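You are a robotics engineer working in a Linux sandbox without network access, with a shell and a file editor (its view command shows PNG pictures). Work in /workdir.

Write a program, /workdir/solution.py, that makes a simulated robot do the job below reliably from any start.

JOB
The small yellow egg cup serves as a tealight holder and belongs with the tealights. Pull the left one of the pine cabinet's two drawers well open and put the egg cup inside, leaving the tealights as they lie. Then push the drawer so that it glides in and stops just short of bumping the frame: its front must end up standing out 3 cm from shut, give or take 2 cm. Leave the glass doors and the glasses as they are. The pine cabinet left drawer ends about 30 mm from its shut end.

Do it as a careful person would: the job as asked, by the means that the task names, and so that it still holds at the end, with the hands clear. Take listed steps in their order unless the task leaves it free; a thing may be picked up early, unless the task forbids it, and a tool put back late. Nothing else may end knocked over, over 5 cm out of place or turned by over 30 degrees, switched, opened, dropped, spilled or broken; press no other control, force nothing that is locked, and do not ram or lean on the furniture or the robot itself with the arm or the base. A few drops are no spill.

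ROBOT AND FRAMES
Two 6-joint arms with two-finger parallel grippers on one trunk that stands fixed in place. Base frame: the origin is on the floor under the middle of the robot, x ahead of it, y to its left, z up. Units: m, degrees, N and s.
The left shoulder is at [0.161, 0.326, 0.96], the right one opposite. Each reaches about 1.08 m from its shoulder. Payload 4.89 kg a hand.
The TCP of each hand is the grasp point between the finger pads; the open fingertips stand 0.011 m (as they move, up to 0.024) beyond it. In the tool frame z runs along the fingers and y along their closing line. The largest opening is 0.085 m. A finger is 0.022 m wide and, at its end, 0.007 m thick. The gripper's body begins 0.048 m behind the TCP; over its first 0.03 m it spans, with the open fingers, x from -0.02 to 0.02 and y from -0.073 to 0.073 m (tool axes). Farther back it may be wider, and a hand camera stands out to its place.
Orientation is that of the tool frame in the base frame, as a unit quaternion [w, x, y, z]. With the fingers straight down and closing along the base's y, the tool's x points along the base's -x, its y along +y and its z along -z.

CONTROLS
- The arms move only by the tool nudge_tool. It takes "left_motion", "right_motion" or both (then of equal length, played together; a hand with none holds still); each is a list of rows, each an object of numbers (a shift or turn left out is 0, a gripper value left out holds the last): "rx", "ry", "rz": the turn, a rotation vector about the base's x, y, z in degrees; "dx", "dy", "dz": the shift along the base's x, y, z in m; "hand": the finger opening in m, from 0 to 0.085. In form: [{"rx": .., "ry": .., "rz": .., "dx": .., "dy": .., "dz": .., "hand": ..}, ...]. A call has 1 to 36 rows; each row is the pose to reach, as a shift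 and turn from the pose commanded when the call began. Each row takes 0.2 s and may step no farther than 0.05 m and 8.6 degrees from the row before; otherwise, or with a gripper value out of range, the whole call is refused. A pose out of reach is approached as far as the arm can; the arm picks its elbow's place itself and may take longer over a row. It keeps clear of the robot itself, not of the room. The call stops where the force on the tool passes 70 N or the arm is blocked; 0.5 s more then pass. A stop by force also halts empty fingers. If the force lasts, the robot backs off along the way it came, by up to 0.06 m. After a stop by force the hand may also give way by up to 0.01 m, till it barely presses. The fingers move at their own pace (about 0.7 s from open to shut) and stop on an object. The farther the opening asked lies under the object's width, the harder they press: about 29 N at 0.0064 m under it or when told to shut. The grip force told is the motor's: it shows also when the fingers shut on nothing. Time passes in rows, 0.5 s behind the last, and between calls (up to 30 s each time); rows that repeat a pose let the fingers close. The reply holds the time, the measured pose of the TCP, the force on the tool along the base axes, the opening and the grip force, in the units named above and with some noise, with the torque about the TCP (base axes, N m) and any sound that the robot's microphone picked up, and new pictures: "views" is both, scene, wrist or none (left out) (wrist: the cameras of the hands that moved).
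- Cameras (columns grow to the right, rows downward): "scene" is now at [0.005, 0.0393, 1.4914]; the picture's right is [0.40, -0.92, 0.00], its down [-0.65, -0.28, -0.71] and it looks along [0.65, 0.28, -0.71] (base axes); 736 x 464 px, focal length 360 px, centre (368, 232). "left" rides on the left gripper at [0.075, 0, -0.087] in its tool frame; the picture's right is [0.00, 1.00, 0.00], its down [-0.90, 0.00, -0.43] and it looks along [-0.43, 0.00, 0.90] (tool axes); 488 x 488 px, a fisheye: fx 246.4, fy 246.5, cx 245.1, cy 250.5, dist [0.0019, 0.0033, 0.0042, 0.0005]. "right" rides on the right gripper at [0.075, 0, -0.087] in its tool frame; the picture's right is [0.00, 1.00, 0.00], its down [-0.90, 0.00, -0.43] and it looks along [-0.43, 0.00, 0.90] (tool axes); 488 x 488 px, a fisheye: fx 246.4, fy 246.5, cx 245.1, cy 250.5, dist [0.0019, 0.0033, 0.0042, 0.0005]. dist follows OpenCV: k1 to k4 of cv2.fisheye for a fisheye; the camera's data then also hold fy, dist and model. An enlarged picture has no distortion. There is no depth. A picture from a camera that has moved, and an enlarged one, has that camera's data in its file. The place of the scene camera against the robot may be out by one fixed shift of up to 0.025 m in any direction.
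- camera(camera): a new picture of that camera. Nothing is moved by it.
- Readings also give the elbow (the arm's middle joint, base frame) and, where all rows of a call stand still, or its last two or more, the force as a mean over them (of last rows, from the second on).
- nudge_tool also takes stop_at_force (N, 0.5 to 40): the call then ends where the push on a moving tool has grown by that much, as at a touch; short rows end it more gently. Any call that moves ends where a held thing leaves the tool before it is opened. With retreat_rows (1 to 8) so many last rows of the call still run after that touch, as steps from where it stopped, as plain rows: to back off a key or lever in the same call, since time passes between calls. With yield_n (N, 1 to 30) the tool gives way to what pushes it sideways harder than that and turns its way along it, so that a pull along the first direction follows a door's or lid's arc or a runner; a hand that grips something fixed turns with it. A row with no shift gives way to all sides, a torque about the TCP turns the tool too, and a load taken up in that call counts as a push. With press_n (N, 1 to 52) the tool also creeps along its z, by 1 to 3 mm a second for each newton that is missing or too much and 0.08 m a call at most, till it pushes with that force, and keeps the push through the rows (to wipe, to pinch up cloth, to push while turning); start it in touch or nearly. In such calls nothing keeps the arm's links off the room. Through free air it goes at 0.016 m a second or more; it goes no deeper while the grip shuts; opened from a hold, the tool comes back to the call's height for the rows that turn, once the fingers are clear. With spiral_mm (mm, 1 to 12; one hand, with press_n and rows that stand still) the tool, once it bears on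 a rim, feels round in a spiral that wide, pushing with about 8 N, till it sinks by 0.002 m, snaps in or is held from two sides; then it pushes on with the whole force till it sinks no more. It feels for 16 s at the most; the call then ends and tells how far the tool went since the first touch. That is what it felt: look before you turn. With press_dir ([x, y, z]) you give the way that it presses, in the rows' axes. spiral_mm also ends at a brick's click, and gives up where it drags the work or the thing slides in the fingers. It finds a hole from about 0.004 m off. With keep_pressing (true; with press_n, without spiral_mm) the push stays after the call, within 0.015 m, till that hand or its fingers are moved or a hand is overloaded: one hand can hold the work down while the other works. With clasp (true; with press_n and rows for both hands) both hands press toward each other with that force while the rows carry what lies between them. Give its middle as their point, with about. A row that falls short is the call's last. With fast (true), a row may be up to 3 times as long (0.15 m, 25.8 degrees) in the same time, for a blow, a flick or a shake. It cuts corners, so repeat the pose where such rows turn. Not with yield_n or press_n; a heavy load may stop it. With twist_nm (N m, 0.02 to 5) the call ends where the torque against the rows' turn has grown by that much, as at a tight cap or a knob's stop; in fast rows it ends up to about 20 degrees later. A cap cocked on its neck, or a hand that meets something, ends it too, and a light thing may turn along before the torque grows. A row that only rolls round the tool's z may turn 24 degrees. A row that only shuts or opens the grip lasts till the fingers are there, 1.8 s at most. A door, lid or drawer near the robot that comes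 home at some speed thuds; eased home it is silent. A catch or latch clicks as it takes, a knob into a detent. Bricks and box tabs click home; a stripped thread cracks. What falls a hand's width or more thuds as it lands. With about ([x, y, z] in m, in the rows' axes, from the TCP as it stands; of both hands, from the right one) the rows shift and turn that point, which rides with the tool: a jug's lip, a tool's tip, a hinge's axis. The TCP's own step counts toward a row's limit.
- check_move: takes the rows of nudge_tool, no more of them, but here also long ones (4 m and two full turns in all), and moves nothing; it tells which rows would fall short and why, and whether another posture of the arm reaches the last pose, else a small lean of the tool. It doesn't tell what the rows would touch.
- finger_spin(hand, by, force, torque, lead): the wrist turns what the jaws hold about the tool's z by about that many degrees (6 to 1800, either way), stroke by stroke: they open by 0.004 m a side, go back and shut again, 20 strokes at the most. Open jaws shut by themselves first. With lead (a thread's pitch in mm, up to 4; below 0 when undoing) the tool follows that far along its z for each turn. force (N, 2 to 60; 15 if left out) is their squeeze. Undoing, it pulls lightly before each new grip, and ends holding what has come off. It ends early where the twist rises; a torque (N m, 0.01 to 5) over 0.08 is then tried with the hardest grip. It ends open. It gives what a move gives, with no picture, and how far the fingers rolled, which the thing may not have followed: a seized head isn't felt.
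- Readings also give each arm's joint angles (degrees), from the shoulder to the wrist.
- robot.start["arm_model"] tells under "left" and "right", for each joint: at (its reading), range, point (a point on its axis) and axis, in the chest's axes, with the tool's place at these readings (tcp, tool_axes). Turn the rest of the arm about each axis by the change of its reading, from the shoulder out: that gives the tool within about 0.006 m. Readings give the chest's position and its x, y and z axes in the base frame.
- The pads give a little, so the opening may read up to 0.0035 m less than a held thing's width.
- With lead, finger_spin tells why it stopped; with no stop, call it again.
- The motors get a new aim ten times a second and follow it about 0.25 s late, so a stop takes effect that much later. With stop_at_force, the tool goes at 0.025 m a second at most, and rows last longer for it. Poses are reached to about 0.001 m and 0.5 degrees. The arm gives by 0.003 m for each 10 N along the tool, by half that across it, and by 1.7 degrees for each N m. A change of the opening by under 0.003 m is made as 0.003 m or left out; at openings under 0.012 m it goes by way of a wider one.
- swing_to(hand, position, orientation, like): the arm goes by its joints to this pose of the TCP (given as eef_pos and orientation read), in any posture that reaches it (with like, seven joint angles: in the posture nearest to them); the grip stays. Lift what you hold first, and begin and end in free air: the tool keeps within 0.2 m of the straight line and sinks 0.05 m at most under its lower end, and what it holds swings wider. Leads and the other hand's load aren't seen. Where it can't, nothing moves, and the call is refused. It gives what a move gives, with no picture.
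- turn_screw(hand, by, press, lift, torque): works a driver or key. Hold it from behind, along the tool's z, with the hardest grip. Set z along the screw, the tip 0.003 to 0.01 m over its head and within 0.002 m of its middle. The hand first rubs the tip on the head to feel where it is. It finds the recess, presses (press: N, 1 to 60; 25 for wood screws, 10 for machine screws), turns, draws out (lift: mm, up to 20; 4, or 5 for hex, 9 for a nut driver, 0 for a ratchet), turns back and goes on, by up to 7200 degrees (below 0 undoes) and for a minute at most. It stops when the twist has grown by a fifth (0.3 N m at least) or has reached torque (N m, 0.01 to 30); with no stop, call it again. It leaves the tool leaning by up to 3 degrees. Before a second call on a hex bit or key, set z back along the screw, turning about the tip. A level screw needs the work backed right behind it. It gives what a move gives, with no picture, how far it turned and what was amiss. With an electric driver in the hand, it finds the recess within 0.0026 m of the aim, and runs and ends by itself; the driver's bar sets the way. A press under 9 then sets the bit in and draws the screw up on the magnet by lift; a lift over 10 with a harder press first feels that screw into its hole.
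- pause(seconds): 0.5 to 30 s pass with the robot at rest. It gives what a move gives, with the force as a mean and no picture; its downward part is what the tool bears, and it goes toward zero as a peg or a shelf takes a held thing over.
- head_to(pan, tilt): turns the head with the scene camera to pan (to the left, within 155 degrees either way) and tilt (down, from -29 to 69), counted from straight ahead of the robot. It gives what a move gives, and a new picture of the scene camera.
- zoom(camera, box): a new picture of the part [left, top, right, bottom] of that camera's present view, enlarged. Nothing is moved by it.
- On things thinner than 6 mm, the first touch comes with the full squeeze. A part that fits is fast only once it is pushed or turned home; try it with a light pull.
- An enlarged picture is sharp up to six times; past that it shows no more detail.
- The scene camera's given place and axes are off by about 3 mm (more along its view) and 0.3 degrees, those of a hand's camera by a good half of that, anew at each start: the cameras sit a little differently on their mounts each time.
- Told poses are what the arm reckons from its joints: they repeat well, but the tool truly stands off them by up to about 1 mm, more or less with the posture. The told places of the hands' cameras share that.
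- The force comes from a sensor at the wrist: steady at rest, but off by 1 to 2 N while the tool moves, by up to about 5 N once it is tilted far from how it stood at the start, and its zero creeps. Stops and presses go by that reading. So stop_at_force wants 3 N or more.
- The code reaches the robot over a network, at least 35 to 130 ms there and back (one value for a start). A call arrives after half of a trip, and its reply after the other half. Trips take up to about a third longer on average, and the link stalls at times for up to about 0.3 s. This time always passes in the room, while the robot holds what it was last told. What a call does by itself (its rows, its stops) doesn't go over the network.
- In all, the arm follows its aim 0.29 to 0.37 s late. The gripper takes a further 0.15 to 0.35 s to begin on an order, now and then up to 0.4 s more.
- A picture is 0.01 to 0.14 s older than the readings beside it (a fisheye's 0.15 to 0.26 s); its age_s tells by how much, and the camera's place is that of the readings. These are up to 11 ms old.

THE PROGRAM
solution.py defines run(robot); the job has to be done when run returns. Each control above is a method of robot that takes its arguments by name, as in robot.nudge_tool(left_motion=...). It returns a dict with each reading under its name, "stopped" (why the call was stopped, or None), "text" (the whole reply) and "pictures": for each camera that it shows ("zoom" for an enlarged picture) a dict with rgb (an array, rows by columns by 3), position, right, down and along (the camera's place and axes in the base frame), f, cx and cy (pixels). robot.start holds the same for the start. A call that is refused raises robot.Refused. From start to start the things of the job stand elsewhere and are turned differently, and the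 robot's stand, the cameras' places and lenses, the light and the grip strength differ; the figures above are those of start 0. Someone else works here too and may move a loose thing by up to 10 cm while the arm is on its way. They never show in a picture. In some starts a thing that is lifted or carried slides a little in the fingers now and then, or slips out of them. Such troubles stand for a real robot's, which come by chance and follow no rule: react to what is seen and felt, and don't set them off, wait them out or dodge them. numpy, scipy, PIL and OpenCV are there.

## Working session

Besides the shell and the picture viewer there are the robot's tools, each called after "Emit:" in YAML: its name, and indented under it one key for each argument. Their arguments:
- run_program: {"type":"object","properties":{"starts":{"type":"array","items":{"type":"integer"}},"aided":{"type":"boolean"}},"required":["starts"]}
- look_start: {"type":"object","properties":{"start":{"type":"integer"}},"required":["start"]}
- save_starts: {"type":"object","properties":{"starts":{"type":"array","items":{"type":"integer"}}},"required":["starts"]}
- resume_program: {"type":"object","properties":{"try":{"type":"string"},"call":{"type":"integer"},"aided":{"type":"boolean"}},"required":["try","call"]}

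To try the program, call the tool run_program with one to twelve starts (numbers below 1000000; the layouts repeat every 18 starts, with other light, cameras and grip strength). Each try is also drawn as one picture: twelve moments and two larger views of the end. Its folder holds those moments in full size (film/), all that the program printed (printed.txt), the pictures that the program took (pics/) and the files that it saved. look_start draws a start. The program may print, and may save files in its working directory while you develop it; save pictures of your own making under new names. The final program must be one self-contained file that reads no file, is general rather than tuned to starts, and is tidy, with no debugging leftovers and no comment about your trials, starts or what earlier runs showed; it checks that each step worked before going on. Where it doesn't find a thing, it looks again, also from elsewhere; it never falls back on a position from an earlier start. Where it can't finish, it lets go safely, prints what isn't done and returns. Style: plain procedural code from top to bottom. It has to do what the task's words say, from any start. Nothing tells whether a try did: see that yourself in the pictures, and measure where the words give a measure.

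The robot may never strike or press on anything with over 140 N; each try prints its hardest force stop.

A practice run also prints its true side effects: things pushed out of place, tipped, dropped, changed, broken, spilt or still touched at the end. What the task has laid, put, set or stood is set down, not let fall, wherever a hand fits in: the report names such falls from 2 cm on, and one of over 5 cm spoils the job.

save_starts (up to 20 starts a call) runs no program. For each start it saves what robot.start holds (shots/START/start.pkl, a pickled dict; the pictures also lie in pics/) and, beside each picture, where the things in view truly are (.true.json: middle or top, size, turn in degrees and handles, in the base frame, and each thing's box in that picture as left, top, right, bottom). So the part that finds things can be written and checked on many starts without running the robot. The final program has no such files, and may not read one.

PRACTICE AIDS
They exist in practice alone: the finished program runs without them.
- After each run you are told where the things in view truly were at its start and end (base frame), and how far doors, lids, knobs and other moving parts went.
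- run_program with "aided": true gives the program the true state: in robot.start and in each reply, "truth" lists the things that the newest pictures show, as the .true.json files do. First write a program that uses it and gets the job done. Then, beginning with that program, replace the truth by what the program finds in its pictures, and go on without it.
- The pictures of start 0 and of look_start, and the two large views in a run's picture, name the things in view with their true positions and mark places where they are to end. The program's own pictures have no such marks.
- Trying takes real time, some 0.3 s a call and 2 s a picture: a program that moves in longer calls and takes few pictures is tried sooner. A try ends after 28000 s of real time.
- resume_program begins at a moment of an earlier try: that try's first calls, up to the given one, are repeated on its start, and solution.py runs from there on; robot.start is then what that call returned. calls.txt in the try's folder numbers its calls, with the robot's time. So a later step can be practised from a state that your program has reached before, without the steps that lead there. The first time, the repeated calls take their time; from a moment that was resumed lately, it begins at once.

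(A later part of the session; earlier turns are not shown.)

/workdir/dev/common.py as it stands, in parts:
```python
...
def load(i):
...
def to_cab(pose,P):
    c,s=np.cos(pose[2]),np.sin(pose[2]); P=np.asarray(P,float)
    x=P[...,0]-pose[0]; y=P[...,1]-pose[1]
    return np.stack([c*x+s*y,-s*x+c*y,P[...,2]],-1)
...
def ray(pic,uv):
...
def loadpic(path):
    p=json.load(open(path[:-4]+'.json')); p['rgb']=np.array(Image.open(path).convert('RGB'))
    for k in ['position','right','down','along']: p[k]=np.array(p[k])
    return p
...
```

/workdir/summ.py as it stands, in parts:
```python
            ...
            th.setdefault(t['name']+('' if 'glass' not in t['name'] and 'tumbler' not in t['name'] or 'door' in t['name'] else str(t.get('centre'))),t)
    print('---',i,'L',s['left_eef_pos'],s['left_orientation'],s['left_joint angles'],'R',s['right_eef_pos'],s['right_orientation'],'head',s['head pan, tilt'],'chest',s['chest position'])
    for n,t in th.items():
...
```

```bash
cd /workdir
cat > dev/kin.py <<'E'
import numpy as np
from scipy.spatial.transform import Rotation

UP = np.array([0.0, 0.0, 1.0])
SHOULDER = np.array([0.06, 0.42, 0.96])
UPPER, FORE, WRIST_SIDE, WRIST_OUT, TOOL = 0.425, 0.392, 0.134, 0.1, 0.242
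JOINT_LOW = np.array([-165, -90, 18, -60, 12, -172])
JOINT_HIGH = np.array([165, 107, 158, 265, 165, 172])
MIRROR = {'left': np.array([1.0, 1, 1]), 'right': np.array([1.0, -1, 1])}

def dot(a, b):
    return (a * b).sum(-1, keepdims=True)

def tool_axes(yaw, pitch, roll=0.0):
    """Columns x, y, z of a tool that heads to yaw and dips by pitch; at roll 0 its camera is on top."""
    angles = np.stack(np.broadcast_arrays(yaw, 90.0 + np.asarray(pitch), 180.0 + np.asarray(roll)), -1)
    return Rotation.from_euler('ZYZ', angles, degrees=True).as_matrix()

def links(side, q):
    a1, a2, a3, a4, a5, a6 = np.moveaxis(np.radians(q)[..., None], -2, 0)
    out = np.concatenate([np.cos(a1), -np.sin(a1), 0 * a1], -1)
    n = np.cross(UP, out)
    elbow = SHOULDER + UPPER * (np.sin(a2) * out + np.cos(a2) * UP)
    wrist = elbow + FORE * (np.sin(a2 + a3) * out + np.cos(a2 + a3) * UP)
    w = np.cos(a2 + a3 - a4) * out - np.sin(a2 + a3 - a4) * UP
    centre = wrist - WRIST_SIDE * n + WRIST_OUT * w
    z = np.sin(a5) * np.cross(n, w) - np.cos(a5) * n
    x = np.sin(a6) * np.cross(z, w) - np.cos(a6) * w
    m = MIRROR[side]
    axes = np.stack([x * m, np.cross(z * m, x * m), z * m], -1)
    return (centre + TOOL * z) * m, axes, (SHOULDER * m + 0 * n, elbow * m, wrist * m, centre * m, n * m, w * m)

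def joints_for(side, tcp, axes):
    m = MIRROR[side]
    x, z = axes[..., 0] * m, axes[..., 2] * m
    rel = tcp * m - TOOL * z - SHOULDER
    with np.errstate(invalid='ignore', divide='ignore'):
        a1 = -np.arctan2(rel[..., 1:2], rel[..., :1]) - np.arcsin(WRIST_SIDE / np.hypot(rel[..., :1], rel[..., 1:2]))
        out = np.concatenate([np.cos(a1), -np.sin(a1), 0 * a1], -1)
        n = np.cross(UP, out)
        w = np.cross(z, n)
        w /= np.linalg.norm(w, axis=-1, keepdims=True)
        h, v = dot(rel - WRIST_OUT * w, out), (rel - WRIST_OUT * w)[..., 2:]
        a3 = np.arccos((h * h + v * v - UPPER ** 2 - FORE ** 2) / (2 * UPPER * FORE))
        a2 = np.arctan2(h, v) - np.arctan2(FORE * np.sin(a3), UPPER + FORE * np.cos(a3))
        a4 = (a2 + a3 + np.arctan2(w[..., 2:], dot(w, out)) + 1.3) % (2 * np.pi) - 1.3
        a5 = np.arccos(-dot(z, n))
        a6 = np.arctan2(dot(np.cross(z, w), x), -dot(w, x))
    return np.degrees(np.concatenate([a1, a2, a3, a4, a5, a6], -1))

def hand_balls(opening):
    half = opening / 2
    tip = 0.011 + 0.013 * np.sqrt(max(0.0, 1 - (opening / 0.085) ** 2))
    balls = [(0, 0, z, 0.041) for z in (-0.095, -0.12, -0.15, -0.18)]
    balls += [(0, 0, z, 0.045) for z in (-0.21, -0.235, -0.255)]
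    balls += [(0.08, 0, -0.098, 0.024), (0.058, 0, -0.115, 0.015)]
    for s in (-1, 1):
        balls += [(0, s * 0.018, -0.068, 0.024), (0, s * 0.05, -0.075, 0.02), (0, s * (0.031 + 0.55 * half), tip - 0.062, 0.02),
                  (0, s * (half + 0.013), tip - 0.045, 0.017), (0, s * (half + 0.005), tip - 0.025, 0.012)]
        balls += [(x, s * (half + 0.004), tip - 0.005, 0.006) for x in (-0.006, 0.006)]
    return np.array(balls)

def arm_balls(side, q, opening):
    tcp, axes, (shoulder, elbow, wrist, centre, n, w) = links(side, q)
    tubes = [(shoulder - 0.1 * UP, shoulder + 0.02 * UP, 0.062, 2), (shoulder - 0.1 * n, shoulder - 0.155 * n, 0.062, 2),
             (shoulder - 0.138 * n, elbow - 0.138 * n, 0.054, 9), (elbow - 0.155 * n, elbow - 0.01 * n, 0.062, 4),
             (elbow - 0.007 * n, wrist - 0.007 * n, 0.044, 11), (wrist + 0.012 * n, wrist - 0.13 * n, 0.045, 5),
             (centre - 0.115 * w, centre - 0.03 * w, 0.045, 4)]
    points = [a + t * (b - a) for a, b, _, k in tubes for t in np.linspace(0, 1, k)]
    hand = hand_balls(opening)
    held = tcp[..., None, :] + hand[:, :3] @ np.swapaxes(axes, -1, -2)
    radii = np.concatenate([[r for _, _, r, k in tubes for _ in range(k)], hand[:, 3]])
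    return np.concatenate([np.stack(points, -2), held], -2), radii

def cabinet_boxes(out):
    return np.array([
        [0.018, -0.6, 0.0, 0.35, 0.2, 0.96],
        [0.0, -0.6, 0.0, 0.35, 0.2, 0.787],
        [0.0, -0.6, 0.0, 0.35, -0.2, 2.1],
        [-0.03, -0.245, 1.285, 0.0, -0.215, 1.315],
        [-0.03, -0.415, 0.853, 0.0, -0.385, 0.883],
        [0.0, 0.15, 0.95, 0.35, 0.2, 2.1],
        [0.04, -0.2, 1.198, 0.35, 0.2, 2.1],
        [0.32, -2.0, 0.0, 0.5, 0.2, 2.1],
        [-0.4, 0.176, 0.948, 0.0, 0.23, 2.1],
        [-0.36, 0.21, 0.0, 0.35, 0.9, 2.1],
        [-out, -0.199, 0.787, 0.018 - out, 0.199, 0.949],
        [-out, -0.17, 0.787, 0.02, 0.17, 0.817],
        [-out, -0.17, 0.787, 0.02, -0.154, 0.915],
        [-out, 0.154, 0.787, 0.02, 0.17, 0.915],
        [-out, -0.17, 0.787, 0.034 - out, 0.17, 0.915],
    ])

def to_cabinet(cab, p):
    return (p - [cab[0], cab[1], 0]) @ Rotation.from_euler('z', cab[2], degrees=True).as_matrix()

def to_base(cab, p):
    return np.asarray(p) @ Rotation.from_euler('z', -cab[2], degrees=True).as_matrix() + [cab[0], cab[1], 0]

def box_gap(p, r, boxes):
    d = np.maximum(boxes[:, :3] - p[..., None, :], p[..., None, :] - boxes[:, 3:])
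    return (np.linalg.norm(np.maximum(d, 0), axis=-1) + np.minimum(d.max(-1), 0)).min(-1) - r
E
cat > dev/a4.py <<'E'
from common import load
from kin import *
for i in [0,1,8]:
    s,th,pose=load(i)
    for side in ['left','right']:
        q=np.delete(s[side+'_joint angles'],2)
        p,R,_=links(side,q)
        print(p.round(4),s[side+'_eef_pos'],R.round(2).tolist(),joints_for(side,p,R).round(1),q)
print(tool_axes(0,0).round(2),tool_axes(0,90,180).round(2))
E
cd dev; python3 a4.py
```

```text
[0.3448 0.5275 1.2541] [0.3451, 0.5275, 1.254] [[-1.0, -0.0, -0.0], [-0.0, 1.0, -0.0], [0.0, -0.0, -1.0]] [-46.8 -26.1  92.9  66.8  90.  -46.8] [-46.8 -26.1  92.9  66.8  90.  -46.8]
[0.3818 0.0701 1.1905] [0.3814, 0.0701, 1.1907] [[-1.0, 0.0, -0.0], [0.0, 1.0, -0.0], [0.0, -0.0, -1.0]] [43.5 11.3 70.5 81.7 90.  43.6] [43.5 11.3 70.5 81.7 90.  43.6]
[0.5089 0.2361 1.2177] [0.5088, 0.2362, 1.2173] [[-1.0, -0.0, 0.0], [-0.0, 1.0, 0.0], [-0.0, 0.0, -1.0]] [ 6.3 -2.6 81.6 79.2 90.1  6.4] [ 6.3 -2.6 81.6 79.2 90.1  6.4]
[ 0.3442 -0.1798  1.2186] [0.344, -0.1797, 1.2189] [[-1.0, 0.0, -0.0], [0.0, 1.0, -0.0], [0.0, -0.0, -1.0]] [ 19.1 -18.2  93.9  75.7  90.   19.3] [ 19.1 -18.2  93.9  75.7  90.   19.3]
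[0.4971 0.5219 1.203 ] [0.4972, 0.522, 1.2031] [[-1.0, 0.0, 0.0], [0.0, 1.0, -0.0], [-0.0, -0.0, -1.0]] [-30.5  -7.9  88.5  80.6  90.  -30.5] [-30.5  -7.9  88.5  80.6  90.  -30.5]
[0.3877 0.0238 1.2087] [0.3874, 0.0241, 1.2093] [[-1.0, 0.0, -0.0], [0.0, 1.0, -0.0], [0.0, -0.0, -1.0]] [39.5  6.7 73.2 79.8 90.  39.6] [39.5  6.7 73.2 79.8 90.  39.6]
[[-0. -0.  1.]
 [ 0. -1.  0.]
 [ 1.  0.  0.]] [[-1. -0.  0.]
 [-0.  1.  0.]
 [-0. -0. -1.]]
```

```bash
cd /workdir/dev; cat > a5.py <<'E'
from common import load
from kin import *
import sys
def self_gap(side,q,opening):
    p,r=arm_balls(side,q,opening)
    A=slice(0,13); B=slice(28,None)
    d=np.linalg.norm(p[...,A,None,:]-p[...,None,B,:],axis=-1)-r[A,None]-r[None,B]
    d2=np.linalg.norm(p[...,13:28,None,:]-p[...,None,37:,:],axis=-1)-r[13:28,None]-r[None,37:]
    plate=box_gap(p[...,4:,:],r[4:],np.array([[-.3,-.62,0,.2,.62,.8]])).min(-1)
    return np.minimum(np.minimum(d.min((-1,-2)),d2.min((-1,-2))),plate)
def gap(side,cab,P,R,opening,out,skip=0):
    Rz=Rotation.from_euler('z',cab[2],degrees=True).as_matrix()
    q=joints_for(side,to_base(cab,P),Rz@R)
    ok=((q>=JOINT_LOW)&(q<=JOINT_HIGH)).all(-1)
    q=np.nan_to_num(q)
    p,r=arm_balls(side,q,opening)
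    g=box_gap(to_cabinet(cab,p),r,cabinet_boxes(out))
    g=np.where(r<0.013,g+skip,g).min(-1)
    return np.where(ok,np.minimum(g,self_gap(side,q,opening)+0.01),-1)
def show(G,ys,ps):
    print('  p\\y '+''.join(f'{y:4d}' for y in ys))
    for j,p in enumerate(ps): print(f'  {p:3d} '+''.join('   .' if g<-.5 else '   x' if g<0 else f'{g*1000:4.0f}' for g in G[j]))
if __name__=='__main__':
  ys=np.arange(-60,91,15); ps=np.arange(0,76,15)
  Y,Pp=np.meshgrid(ys,ps)
  for i in [0,8,4]:
    s,th,pose=load(i); cab=np.array([pose[0],pose[1],np.degrees(pose[2])])
    for side in ['left','right']:
        for roll in [0,90,180,-90]:
            R=tool_axes(Y,Pp,roll); G=1
            for out in [0,.1,.2]:
                P=np.array([-.024-out,0,.868])-0.008*R[...,2]
                G=np.minimum(G,gap(side,cab,P,R,0.05,out,0.05))
            if G.max()>0: print(i,side,'roll',roll); show(G,ys,ps)
E
python3 a5.py
```

```text
Traceback (most recent call last):
  File "/workdir/dev/a5.py", line 30, in <module>
    R=tool_axes(Y,Pp,roll); G=1
  File "/workdir/dev/kin.py", line 17, in tool_axes
    return Rotation.from_euler('ZYZ', angles, degrees=True).as_matrix()
           ~~~~~~~~~~~~~~~~~~~^^^^^^^^^^^^^^^^^^^^^^^^^^^^^
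  File "scipy/spatial/transform/_rotation.pyx", line 1428, in scipy.spatial.transform._rotation.Rotation.from_euler
  File "scipy/spatial/transform/_rotation.pyx", line 541, in scipy.spatial.transform._rotation._format_angles
ValueError: Expected `angles` to be at most 2-dimensional with width equal to number of axes specified, got (6, 11, 3) for shape
```

```bash
cd /workdir/dev; python3 - <<'E'
s=open('kin.py').read()
s=s.replace("return Rotation.from_euler('ZYZ', angles, degrees=True).as_matrix()","return Rotation.from_euler('ZYZ', angles.reshape(-1, 3), degrees=True).as_matrix().reshape(angles.shape + (3,))")
open('kin.py','w').write(s)
E
python3 a5.py
```

```text
0 right roll 0
  p\y  -60 -45 -30 -15   0  15  30  45  60  75  90
    0    .   .   .   .   .   .   .   .   .   .   .
   15    .   .   .   .   .   x   x   .   .   .   x
   30    .   .   .   .  34  24  12   .   .   .   x
   45    .   .   .   .  29  19   7   x   .   .   x
   60    .   .   .   .   .  12   2   x   .   x   x
   75    .   .   .   .   .   .   .   x   .   x   x
0 right roll 90
  p\y  -60 -45 -30 -15   0  15  30  45  60  75  90
    0    .   .   .   .   .   .   x   x   x   x   x
   15    .   .   .   .   .   x   x   x   x   x   x
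   30    .   .   .   .   x   8  14   8   x   x   x
   45    .   .   .   .   2   3   3   x   x   x   x
   60    .   .   .   .   .   x   x   x   x   x   x
   75    .   .   .   .   .   .   .   x   x   x   x
0 right roll 180
  p\y  -60 -45 -30 -15   0  15  30  45  60  75  90
    0    .   .   .   .   .   .   x   x   x   x   x
   15    .   .   .   .   .   x   x   x   x   x   x
   30    .   .   .   .  34  24  12   x   x   x   x
   45    .   .   .   .  29  19   7   x   x   x   x
   60    .   .   .   .   .  12   2   x   x   x   x
   75    .   .   .   .   .   .   .   x   x   x   x
0 right roll -90
  p\y  -60 -45 -30 -15   0  15  30  45  60  75  90
    0    .   .   .   .   .   .   x   x   x   x   x
   15    .   .   .   .   .   x   x   x   x   x   x
   30    .   .   .   .  15  15  14  13   x   x   x
   45    .   .   .   .   2   3   3   4   x   x   x
   60    .   .   .   .   .   x   x   x   x   x   x
   75    .   .   .   .   .   .   .   x   x   x   x
8 left roll 0
  p\y  -60 -45 -30 -15   0  15  30  45  60  75  90
    0    x   x   .   .   .   .   .   .   .   .   .
   15    x   x   .   .   .   .   .   .   .   x   x
   30    x   x   .   .   .   .   .   .   .   .   x
   45    x   x   .   .   .   .   .   .   .   .   x
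   60    x   x   .   .   .   .   .   .   .   .   x
   75    x   x   x   5   .   .   .   .   x   x   x
8 left roll 180
  p\y  -60 -45 -30 -15   0  15  30  45  60  75  90
    0    .   .   .   .   .   .   .   .   .   .   .
   15    x   x   .   .   .   .   .   .   .   x   x
   30    x   x   .   .   .   .   .   .   .   .   x
   45    x   x   .   .   .   .   .   .   .   .   x
   60    x   x   .   .   .   .   .   .   .   .   x
   75    x   x   x   5   .   .   .   .   x   x   x
8 right roll 0
  p\y  -60 -45 -30 -15   0  15  30  45  60  75  90
    0    .   .   .   .   .   .   .   .   .   .   .
   15    .   .   .   .   .   .   x   .   .   .   x
   30    .   .   .   .   .   .  12   .   .   .   x
   45    .   .   .   .   .   .   7   x   .   x   x
   60    .   .   .   .   .   .   .   .   .   .   .
   75    .   .   .   .   .   .   .   .   .   .   .
8 right roll 90
  p\y  -60 -45 -30 -15   0  15  30  45  60  75  90
    0    .   .   .   .   .   .   .   x   x   x   .
   15    .   .   .   .   .   .   x   x   x   x   x
   30    .   .   .   .   .   .  14   8   x   x   x
   45    .   .   .   .   .   .   3   x   x   x   x
   60    .   .   .   .   .   .   .   .   .   .   .
   75    .   .   .   .   .   .   .   .   .   .   .
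8 right roll 180
  p\y  -60 -45 -30 -15   0  15  30  45  60  75  90
    0    .   .   .   .   .   .   .   x   x   x   .
   15    .   .   .   .   .   .   x   x   x   x   x
   30    .   .   .   .   .   .  12   x   x   x   x
   45    .   .   .   .   .   .   7   x   x   x   x
   60    .   .   .   .   .   .   .   .   .   .   .
   75    .   .   .   .   .   .   .   .   .   .   .
8 right roll -90
  p\y  -60 -45 -30 -15   0  15  30  45  60  75  90
    0    .   .   .   .   .   .   .   x   x   x   .
   15    .   .   .   .   .   .   x   x   x   x   x
   30    .   .   .   .   .   .  14  13   x   x   x
   45    .   .   .   .   .   .   3   4   x   x   x
   60    .   .   .   .   .   .   .   .   .   .   .
   75    .   .   .   .   .   .   .   .   .   .   .
4 left roll 0
  p\y  -60 -45 -30 -15   0  15  30  45  60  75  90
    0    .   .   .   .   .   .   .   .   .   .   .
   15    x   x   x   7  37   .   .   .   x   x   x
   30    x   x   x   1  34   .   .   x   x   x   x
   45    x   x   x   2  29   .   .   x   x   x   x
   60    x   x   x  12  23   .   .   x   x   x   x
   75    x   x   x   5   7   .   .   x   x   x   x
4 left roll 90
  p\y  -60 -45 -30 -15   0  15  30  45  60  75  90
    0    .   .   .   x  38   .   .  18   x   x   .
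   15    x   x   x   7  28  27  25  16   x   x   x
   30    x   x   x   1  15  15  14   8   x   x   x
   45    x   x   x   2   2   3   3   x   x   x   x
   60    x   x   x   x   x   x   x   x   x   x   x
   75    x   x   x   x   x   x   x   x   x   x   x
4 left roll 180
  p\y  -60 -45 -30 -15   0  15  30  45  60  75  90
    0    .   .   .   x  38   .   .   2   x   x   .
   15    x   x   x   7  37  27  14   2   x   x   x
   30    x   x   x   1  34  24  12   x   x   x   x
   45    x   x   x   2  29  19   7   x   x   x   x
   60    x   x   x  12  23  12   2   x   x   x   x
   75    x   x   x   5  13   5   x   x   x   x   x
4 left roll -90
  p\y  -60 -45 -30 -15   0  15  30  45  60  75  90
    0    .   .   .   x  38   .   .  29  18   x   .
   15    x   .   x   7  28  27  25  22  17   8   x
   30    x   .   x   1  15  15  14  13  11   6   x
   45    .   .   x   2   2   3   3   4   5   2   x
   60    .   .   x   x   x   x   x   x   x   x   x
   75    .   x   x   x   x   x   x   x   x   x   x
4 right roll 0
  p\y  -60 -45 -30 -15   0  15  30  45  60  75  90
    0    .   .   .   .   .   .   .   .   .   .   .
   15    .   .   .   x  18  23  14   .   .   .   .
   30    .   .   .  12  34  24  12   x   .   .   x
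   45    .   .   7  19  29  19   7   x   .   .   x
   60    .   x   2  12  23   4   x   x   .   .   x
   75    x   x   x   x   x   x   x   x   .   .   x
4 right roll 90
  p\y  -60 -45 -30 -15   0  15  30  45  60  75  90
    0    .   .   .   .   .   .  15  13   x   x   x
   15    .   .   .  11   x   x  16   5   x   x   x
   30    .   .   .  15   x   x  13   x   x   x   x
   45    .   .   3   3   2   3   3   x   x   x   x
   60    .   x   x   x   x   x   x   x   x   x   x
   75    x   x   x   x   x   x   x   x   x   x   x
4 right roll 180
  p\y  -60 -45 -30 -15   0  15  30  45  60  75  90
    0    .   .   .   .   .   .  10   2   x   x   x
   15    .   .   .  27  18  23  14   2   x   x   x
   30    .   .   .  24  34  24  12   x   x   x   x
   45    .   .   7  19  29  19   7   x   x   x   x
   60    .   x   2  12  23   4   x   x   x   x   x
   75    x   x   x   x   x   x   x   x   x   x   x
4 right roll -90
  p\y  -60 -45 -30 -15   0  15  30  45  60  75  90
    0    .   .   .   .   .   .  33  13   x   x   x
   15    .   .   .  27  28  27  25   5   x   x   x
   30    .   .   .   .   .  15  14   x   x   x   x
   45    .   .   3   .   .   3   3   x   x   x   x
   60    .   x   x   .   .   x   x   x   x   x   x
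   75    x   x   x   .   x   x   x   x   x   x   x
```

```bash
cd /workdir/dev; cat > a6.py <<'E'
from a5 import *
def knob_axes(tilt,spin,flip):
    # tool comes from above at spin 0, from the right at spin 90
    base=tool_axes(0,tilt,flip)
    Rx=Rotation.from_euler('x',np.ravel(spin),degrees=True).as_matrix().reshape(np.shape(spin)+(3,3))
    return Rx@base
ts=np.arange(0,81,10); ss=np.arange(-30,121,15)
S,T=np.meshgrid(ss,ts)
outs=np.arange(0,0.211,0.01)
if __name__=='__main__':
 for i in [0,8,14]:
  s,th,pose=load(i); cab=np.array([pose[0],pose[1],np.degrees(pose[2])])
  Rz=Rotation.from_euler('z',cab[2],degrees=True).as_matrix()
  for name,ql in [('start',np.delete(s['left_joint angles'],2)),('az0back',[0,-60,90,30,90,0]),('az90back',[-90,-30,60,30,90,0]),('az160',[-160,0,60,30,90,0]),('az-60',[60,-60,60,0,90,0])]:
    lp,lr=arm_balls('left',np.array(ql,float),0.085)
    best=[]
    for flip in [0,180]:
        R=knob_axes(T,S,flip); G=[]
        for out in outs:
            P=np.array([-.024-out,0,.868])-0.008*R[...,2]
            g=gap('right',cab,P,R,0.05,out,0.05)
            q=np.nan_to_num(joints_for('right',to_base(cab,P),Rz@R)); p,r=arm_balls('right',q,0.05)
            d=(np.linalg.norm(p[...,None,:]-lp,axis=-1)-r[:,None]-lr).min((-1,-2))
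            G.append(np.minimum(g,d-0.015)>0.01)
        G=np.array(G)
        n=np.cumprod(G,0).sum(0)
        k=np.unravel_index(n.argmax(),n.shape); best.append((flip,int(T[k]),int(S[k]),round(outs[max(n[k]-1,0)],2)))
        m=np.cumprod(G[:-1][::-1],0).sum(0)
        k=np.unravel_index(m.argmax(),m.shape); best.append(('end',int(T[k]),int(S[k]),round(0.21-0.01*m[k],2)))
    print(i,name,str(best).replace('np.float64',''))
E
python3 a6.py
```

```text
0 start [(0, 40, 105, (0.04)), ('end', 0, -30, (0.21)), (180, 50, 90, (0.08)), ('end', 0, -30, (0.21))]
0 az0back [(0, 60, 15, (0.15)), ('end', 70, 15, (0.03)), (180, 60, 15, (0.15)), ('end', 70, 15, (0.03))]
0 az90back [(0, 40, 75, (0.04)), ('end', 0, -30, (0.21)), (180, 50, 90, (0.08)), ('end', 0, -30, (0.21))]
0 az160 [(0, 60, 15, (0.2)), ('end', 60, 15, (0.0)), (180, 60, 15, (0.2)), ('end', 60, 15, (0.0))]
0 az-60 [(0, 60, 15, (0.2)), ('end', 60, 15, (0.0)), (180, 60, 15, (0.2)), ('end', 60, 15, (0.0))]
8 start [(0, 40, 45, (0.07)), ('end', 0, -30, (0.21)), (180, 50, 90, (0.13)), ('end', 70, 90, (0.07))]
8 az0back [(0, 50, 30, (0.15)), ('end', 60, 15, (0.06)), (180, 60, 60, (0.21)), ('end', 60, 60, (0.0))]
8 az90back [(0, 40, 75, (0.03)), ('end', 0, -30, (0.21)), (180, 50, 90, (0.13)), ('end', 70, 105, (0.08))]
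8 az160 [(0, 50, 30, (0.18)), ('end', 60, 30, (0.01)), (180, 50, 60, (0.21)), ('end', 50, 45, (0.0))]
8 az-60 [(0, 50, 30, (0.18)), ('end', 60, 30, (0.01)), (180, 50, 60, (0.21)), ('end', 50, 45, (0.0))]
14 start [(0, 40, 90, (0.04)), ('end', 0, -30, (0.21)), (180, 50, 90, (0.07)), ('end', 0, -30, (0.21))]
14 az0back [(0, 50, 15, (0.1)), ('end', 70, 15, (0.04)), (180, 60, 30, (0.14)), ('end', 70, 15, (0.04))]
14 az90back [(0, 40, 90, (0.04)), ('end', 0, -30, (0.21)), (180, 50, 90, (0.08)), ('end', 0, -30, (0.21))]
14 az160 [(0, 50, 30, (0.13)), ('end', 70, 15, (0.04)), (180, 60, 45, (0.19)), ('end', 60, 60, (0.01))]
14 az-60 [(0, 50, 30, (0.13)), ('end', 70, 15, (0.04)), (180, 60, 45, (0.2)), ('end', 60, 45, (0.0))]
```

View /workdir/runs/002_start0/film.png

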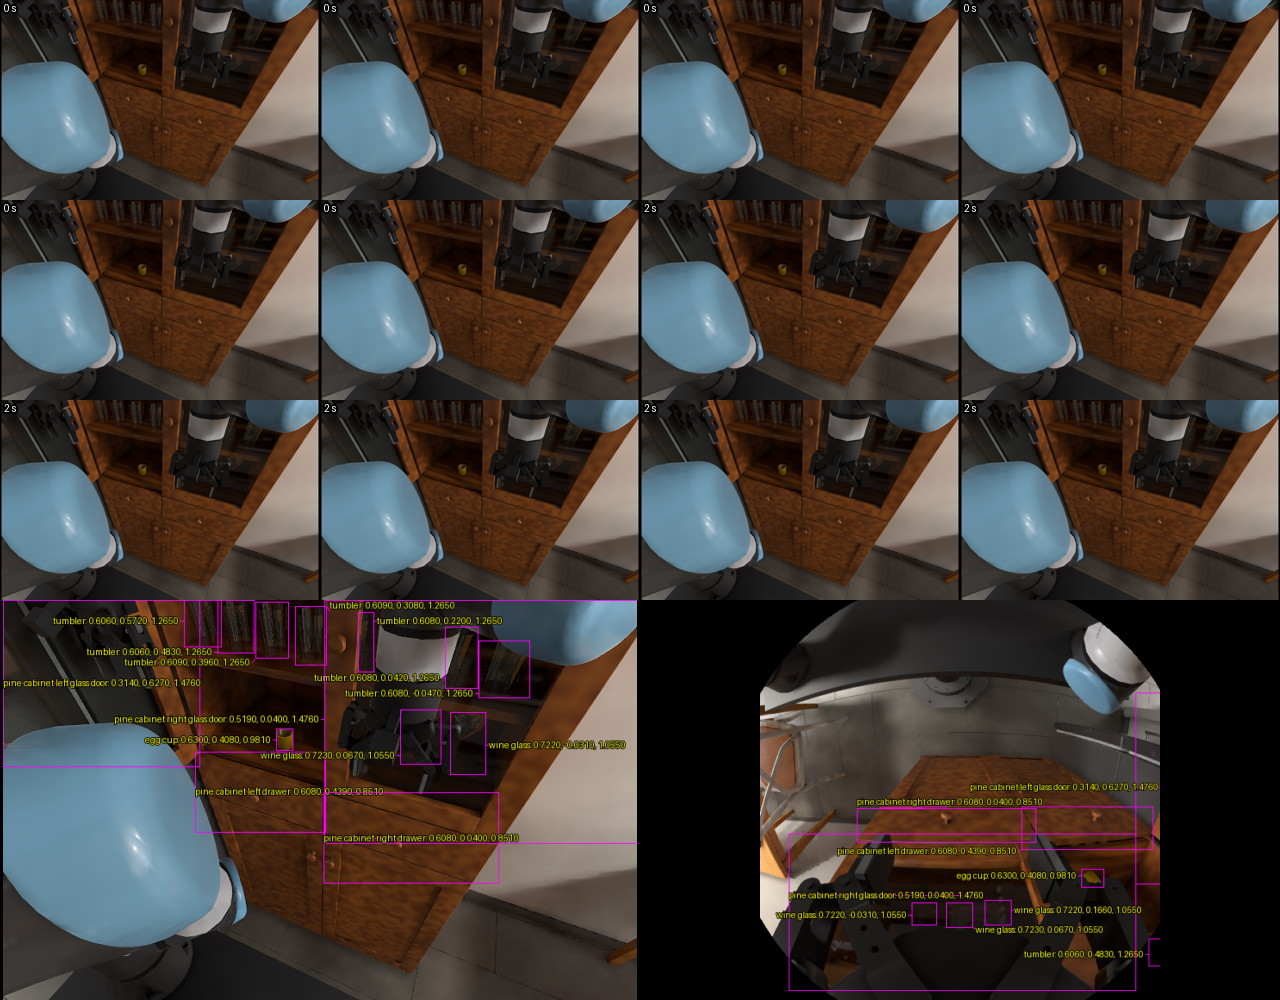

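```bash
cd /workdir; cat > solution.py <<'E'
def run(robot):
    for pan in (150, 90, -90, -150):
        robot.head_to(pan=pan, tilt=40)
    robot.head_to(pan=-40, tilt=45)
    robot.head_to(pan=0, tilt=69)
E
```

```text
(no output)
```

Emit:
run_program:
  starts: [0]

```text
start 0: the program ran to its end; ended at 13 s after 6 calls; force stops 0; side effects: none; picture: runs/003_start0/film.png
truly, at the start (base frame, m): pine cabinet left drawer middle [0.608, 0.439, 0.851], slid to 0.0 (shut 0.0, open 0.215); egg cup middle [0.63, 0.408, 0.981], turned 66.0 degrees; tumbler middle [0.608, 0.042, 1.265], turned -97.0 degrees; tumbler middle [0.606, 0.131, 1.265], turned -87.0 degrees; pine cabinet left glass door middle [0.314, 0.627, 1.476], turned to 90.0 degrees (shut 0.0, open 92.0); tumbler middle [0.608, -0.047, 1.265], turned -85.0 degrees; tumbler middle [0.606, 0.572, 1.265], turned -105.0 degrees; tumbler middle [0.606, 0.483, 1.265], turned -94.0 degrees; tumbler middle [0.608, 0.22, 1.265], turned -105.0 degrees; tumbler middle [0.609, 0.396, 1.265], turned -70.0 degrees; pine cabinet right glass door middle [0.519, 0.04, 1.476], turned to 0.0 degrees (shut 0.0, open 92.0); tumbler middle [0.609, 0.308, 1.265], turned -88.0 degrees; wine glass middle [0.723, 0.067, 1.055], turned -88.0 degrees; wine glass middle [0.722, 0.166, 1.055], turned -86.0 degrees; wine glass middle [0.722, -0.031, 1.055], turned -84.0 degrees; pine cabinet right drawer middle [0.608, 0.04, 0.851], slid to 0.0 (shut 0.0, open 0.215)
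truly, at the end (base frame, m): pine cabinet left drawer middle [0.608, 0.439, 0.851], slid to 0.0 (shut 0.0, open 0.215); egg cup middle [0.63, 0.408, 0.981], turned 66.0 degrees; pine cabinet left drawer inside top [0.672, 0.438, 0.817], turned -90.0 degrees; tumbler middle [0.608, 0.042, 1.265], turned -97.0 degrees; tumbler middle [0.606, 0.131, 1.265], turned -87.0 degrees; pine cabinet left glass door middle [0.314, 0.627, 1.476], turned to 90.0 degrees (shut 0.0, open 92.0); tumbler middle [0.609, 0.396, 1.265], turned -70.0 degrees; pine cabinet right glass door middle [0.519, 0.04, 1.476], turned to 0.0 degrees (shut 0.0, open 92.0); tumbler middle [0.609, 0.308, 1.265], turned -88.0 degrees; wine glass middle [0.723, 0.067, 1.055], turned -88.0 degrees; wine glass middle [0.722, 0.166, 1.055], turned -86.0 degrees; wine glass middle [0.722, -0.031, 1.055], turned -84.0 degrees; pine cabinet right drawer middle [0.608, 0.04, 0.851], slid to 0.0 (shut 0.0, open 0.215); fridge door middle [0.301, 0.966, 1.267], turned to 0.0 degrees (shut 0.0, open 112.0)
truly, parts that move: pine cabinet left drawer slides from 0 (shut) to 215 (open) mm: 0 at the start, 0 to 0 on the way, 0 at the end; pine cabinet left glass door turns from 0 (shut) to 92 (open) degrees: 90 at the start, 90 to 90 on the way, 90 at the end; pine cabinet right glass door turns from 0 (shut) to 92 (open) degrees: 0 at the start, 0 to 0 on the way, 0 at the end; pine cabinet right drawer slides from 0 (shut) to 215 (open) mm: 0 at the start, 0 to 0 on the way, 0 at the end; fridge door turns from 0 (shut) to 112 (open) degrees: 0 at the start, 0 to 0 on the way, 0 at the end
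```

```bash
cd /workdir; cat > dev/mont.py <<'E'
import sys, glob
from PIL import Image
import numpy as np
out,cols,w=sys.argv[1],int(sys.argv[2]),int(sys.argv[3])
ims=[Image.open(f).convert('RGB') for f in sys.argv[4:]]
ims=[i.resize((w,int(w*i.size[1]/i.size[0]))) for i in ims]
h=max(i.size[1] for i in ims)
M=Image.new('RGB',(cols*w,h*((len(ims)+cols-1)//cols)))
for k,i in enumerate(ims): M.paste(i,((k%cols)*w,(k//cols)*h))
Image.fromarray((255*(np.array(M)/255.)**0.75).astype(np.uint8)).save(out)
E
python3 dev/mont.py pics/z.png 3 480 runs/003_start0/pics/00[1-6]_scene.png
```

```text
(no output)
```

View /workdir/pics/z.png

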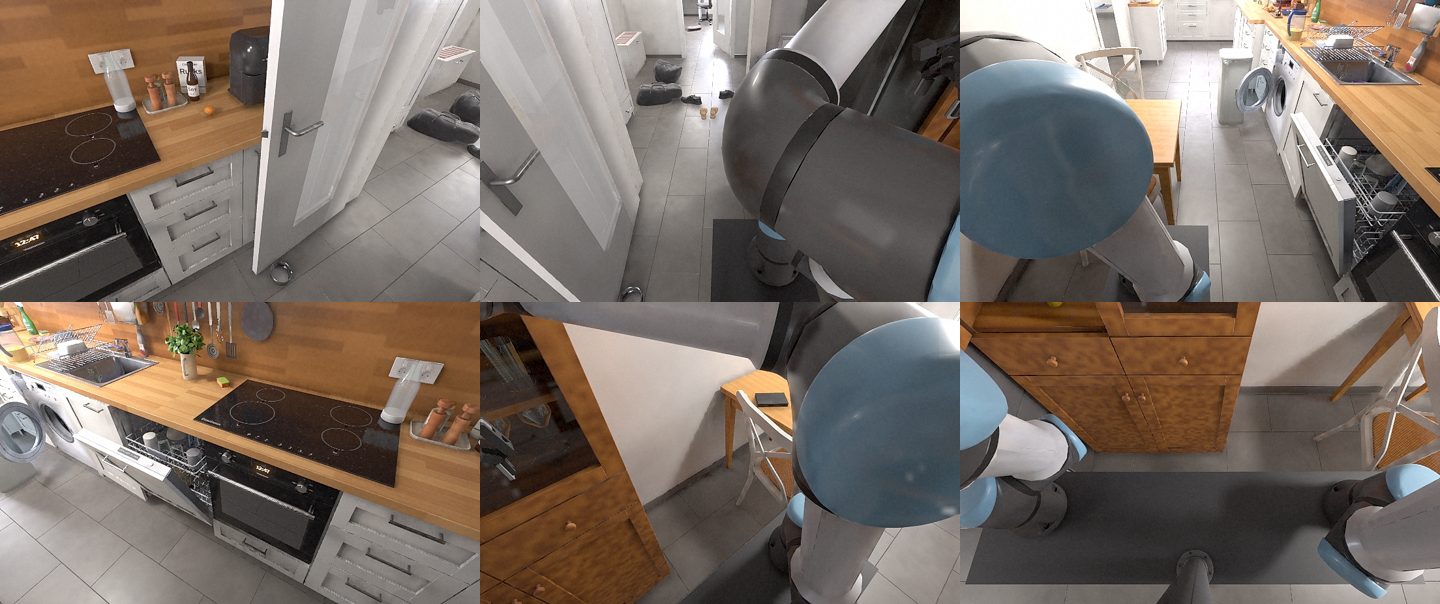

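```bash
cd /workdir/dev; cat > a7.py <<'E'
from common import *
def hit(p,uv,axis,val):
    r=ray(p,np.array(uv,float)); t=(val-p['position'][axis])/r[axis]; return (p['position']+t*r).round(3)
k=736/480
p=loadpic('../runs/003_start0/pics/006_scene.png'); print(p['position'])
for n,uv in [('plate back left',(966-960,583-302)),('plate back right',(1425-960,583-302)),('front',(1200-960,471-302)),('mast',(1195-960,565-302)),('mast l',(1183-960,565-302)),('Lbase',(1040-960,508-302))]: print(n,hit(p,(uv[0]*k,uv[1]*k),2,0.797))
print('chair',hit(p,((1315-960)*k,(440-302)*k),2,0),hit(p,((1372-960)*k,(468-302)*k),2,0.45))
p=loadpic('../runs/003_start0/pics/001_scene.png')
print('door foot',hit(p,(256*k,273*k),2,0),hit(p,(325*k,212*k),2,0),'counter',hit(p,(130*k,187*k),2,0.9))
p=loadpic('../runs/003_start0/pics/005_scene.png')
print('chair top',hit(p,((740-480)*k,(393-302)*k),2,0.88),hit(p,((790-480)*k,(435-302)*k),2,0.88))
s,th,pose=load(1); p=s['pictures']['scene']
print('fridge foot',to_cab(pose,hit(p,(1058-736,382),2,0)),to_cab(pose,hit(p,(1086-736,360),2,0)))
E
python3 a7.py
```

```text
[-0.0209 -0.      1.4569]
plate back left [-0.109  0.581  0.797]
plate back right [-0.11  -0.558  0.797]
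front [ 0.18  -0.     0.797]
mast [-0.069  0.013  0.797]
mast l [-0.069  0.043  0.797]
Lbase [0.074 0.442 0.797]
chair [ 0.643 -0.783  0.   ] [ 0.3   -0.773  0.45 ]
door foot [-0.669  0.453  0.   ] [-0.78   1.151  0.   ] counter [-0.821 -0.002  0.9  ]
chair top [ 0.718 -0.804  0.88 ] [ 0.358 -0.737  0.88 ]
fridge foot [-0.19029141  0.24890159  0.        ] [-0.00220101  0.23900209  0.        ]
```

```bash
cd /workdir/dev
cat > a8.py <<'E'
from a5 import *
ys=np.arange(-30,46,10); ps=np.arange(20,81,10)
Y,Pp=np.meshgrid(ys,ps)
def line(G): 
    out=[]
    for j,p in enumerate(ps):
        k=G[j].argmax(); out.append(f'{p}:{G[j,k]*1000:3.0f}@{ys[k]:<3d}' if G[j,k]>0 else f'{p}:   -   ')
    return ' '.join(out)
for i in [0,8,14,2,4,10,16]:
    s,th,pose=load(i); cab=np.array([pose[0],pose[1],np.degrees(pose[2])])
    cup=to_cabinet(cab,np.array(th['egg cup']['centre']))
    for name,P,op in [('cup',cup+[0,0,.006],.085),('front',np.array([.06,0,.987]),.07),('put0',np.array([-.07,0,.844]),.06),('put-.08',np.array([-.07,-.08,.844]),.06),('put.08',np.array([-.07,.08,.844]),.06)]:
        if name!='cup' and i not in (0,4): continue
        for roll in [0,180]:
            R=tool_axes(Y,Pp,roll)
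            G=np.minimum(gap('left',cab,P+0*R[...,2],R,op,.2,0.02),gap('left',cab,P+0*R[...,2]+[0,0,.015],R,op,.2,0.02))
            print(f'{i:2d} {name:8s}{roll:4d}',line(G))
E
python3 a8.py
```

```text
 0 cup        0 20:  7@40  30: 27@30  40: 32@0   50: 20@0   60:   -    70:   -    80:   -   
 0 cup      180 20:   -    30:   -    40: 14@0   50: 20@0   60:   -    70:   -    80:   -   
 0 front      0 20:   -    30: 22@40  40: 27@0   50: 27@10  60: 26@10  70:  7@0   80:   -   
 0 front    180 20:   -    30: 22@40  40: 27@0   50: 27@10  60: 26@10  70:  7@0   80:   -   
 0 put0       0 20:   -    30:   -    40:   -    50:   -    60: 15@40  70: 25@-20 80: 17@40 
 0 put0     180 20:   -    30:   -    40:   -    50:   -    60:   -    70:   -    80:  1@40 
 0 put-.08    0 20:   -    30:   -    40:   -    50:   -    60:   -    70: 20@-30 80: 11@-30
 0 put-.08  180 20:   -    30:   -    40:   -    50:   -    60:   -    70:   -    80:   -   
 0 put.08     0 20:   -    30:   -    40:   -    50:   -    60:  4@0   70: 14@20  80:  6@20 
 0 put.08   180 20:   -    30:   -    40:   -    50:   -    60:   -    70:   -    80:  1@40 
 8 cup        0 20:   -    30: 26@40  40: 32@0   50: 33@10  60: 29@0   70:   -    80:   -   
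 8 cup      180 20:   -    30: 24@-10 40: 32@0   50: 33@10  60: 29@0   70:   -    80:   -   
14 cup        0 20: 17@40  30: 27@10  40: 29@10  50:  7@0   60:   -    70:   -    80:   -   
14 cup      180 20:   -    30:   -    40:  6@0   50:  7@0   60:   -    70:   -    80:   -   
 2 cup        0 20: 13@-10 30: 27@0   40:  9@0   50:   -    60:   -    70:   -    80:   -   
 2 cup      180 20:   -    30:   -    40:  5@-10 50:   -    60:   -    70:   -    80:   -   
 4 cup        0 20:   -    30: 22@40  40: 32@10  50: 33@0   60: 33@10  70:  3@0   80:   -   
 4 cup      180 20:   -    30: 22@40  40: 32@10  50: 33@0   60: 33@10  70:  3@0   80:   -   
 4 front      0 20:   -    30: 21@40  40: 27@0   50: 27@30  60: 26@10  70:  7@0   80:   -   
 4 front    180 20:   -    30: 21@40  40: 27@30  50: 27@10  60: 26@10  70:  7@0   80:   -   
 4 put0       0 20:   -    30:   -    40:   -    50:   -    60: 15@40  70: 24@40  80: 17@40 
 4 put0     180 20:   -    30:   -    40:   -    50:   -    60:   -    70:   -    80:  1@40 
 4 put-.08    0 20:   -    30:   -    40:   -    50:   -    60: 12@-30 70: 20@-30 80: 11@-30
 4 put-.08  180 20:   -    30:   -    40:   -    50:   -    60:   -    70:   -    80:   -   
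 4 put.08     0 20:   -    30:   -    40:   -    50:   -    60: 15@40  70: 18@40  80:   -   
 4 put.08   180 20:   -    30:   -    40:   -    50:   -    60:   -    70:   -    80:   -   
10 cup        0 20:   -    30: 20@30  40:   -    50:   -    60:   -    70:   -    80:   -   
10 cup      180 20:   -    30:   -    40:   -    50:   -    60:   -    70:   -    80:   -   
16 cup        0 20:  6@40  30: 26@30  40: 32@0   50: 33@0   60:  7@0   70:   -    80:   -   
16 cup      180 20:   -    30: 17@20  40: 32@0   50: 33@0   60:  7@0   70:   -    80:   -   
```

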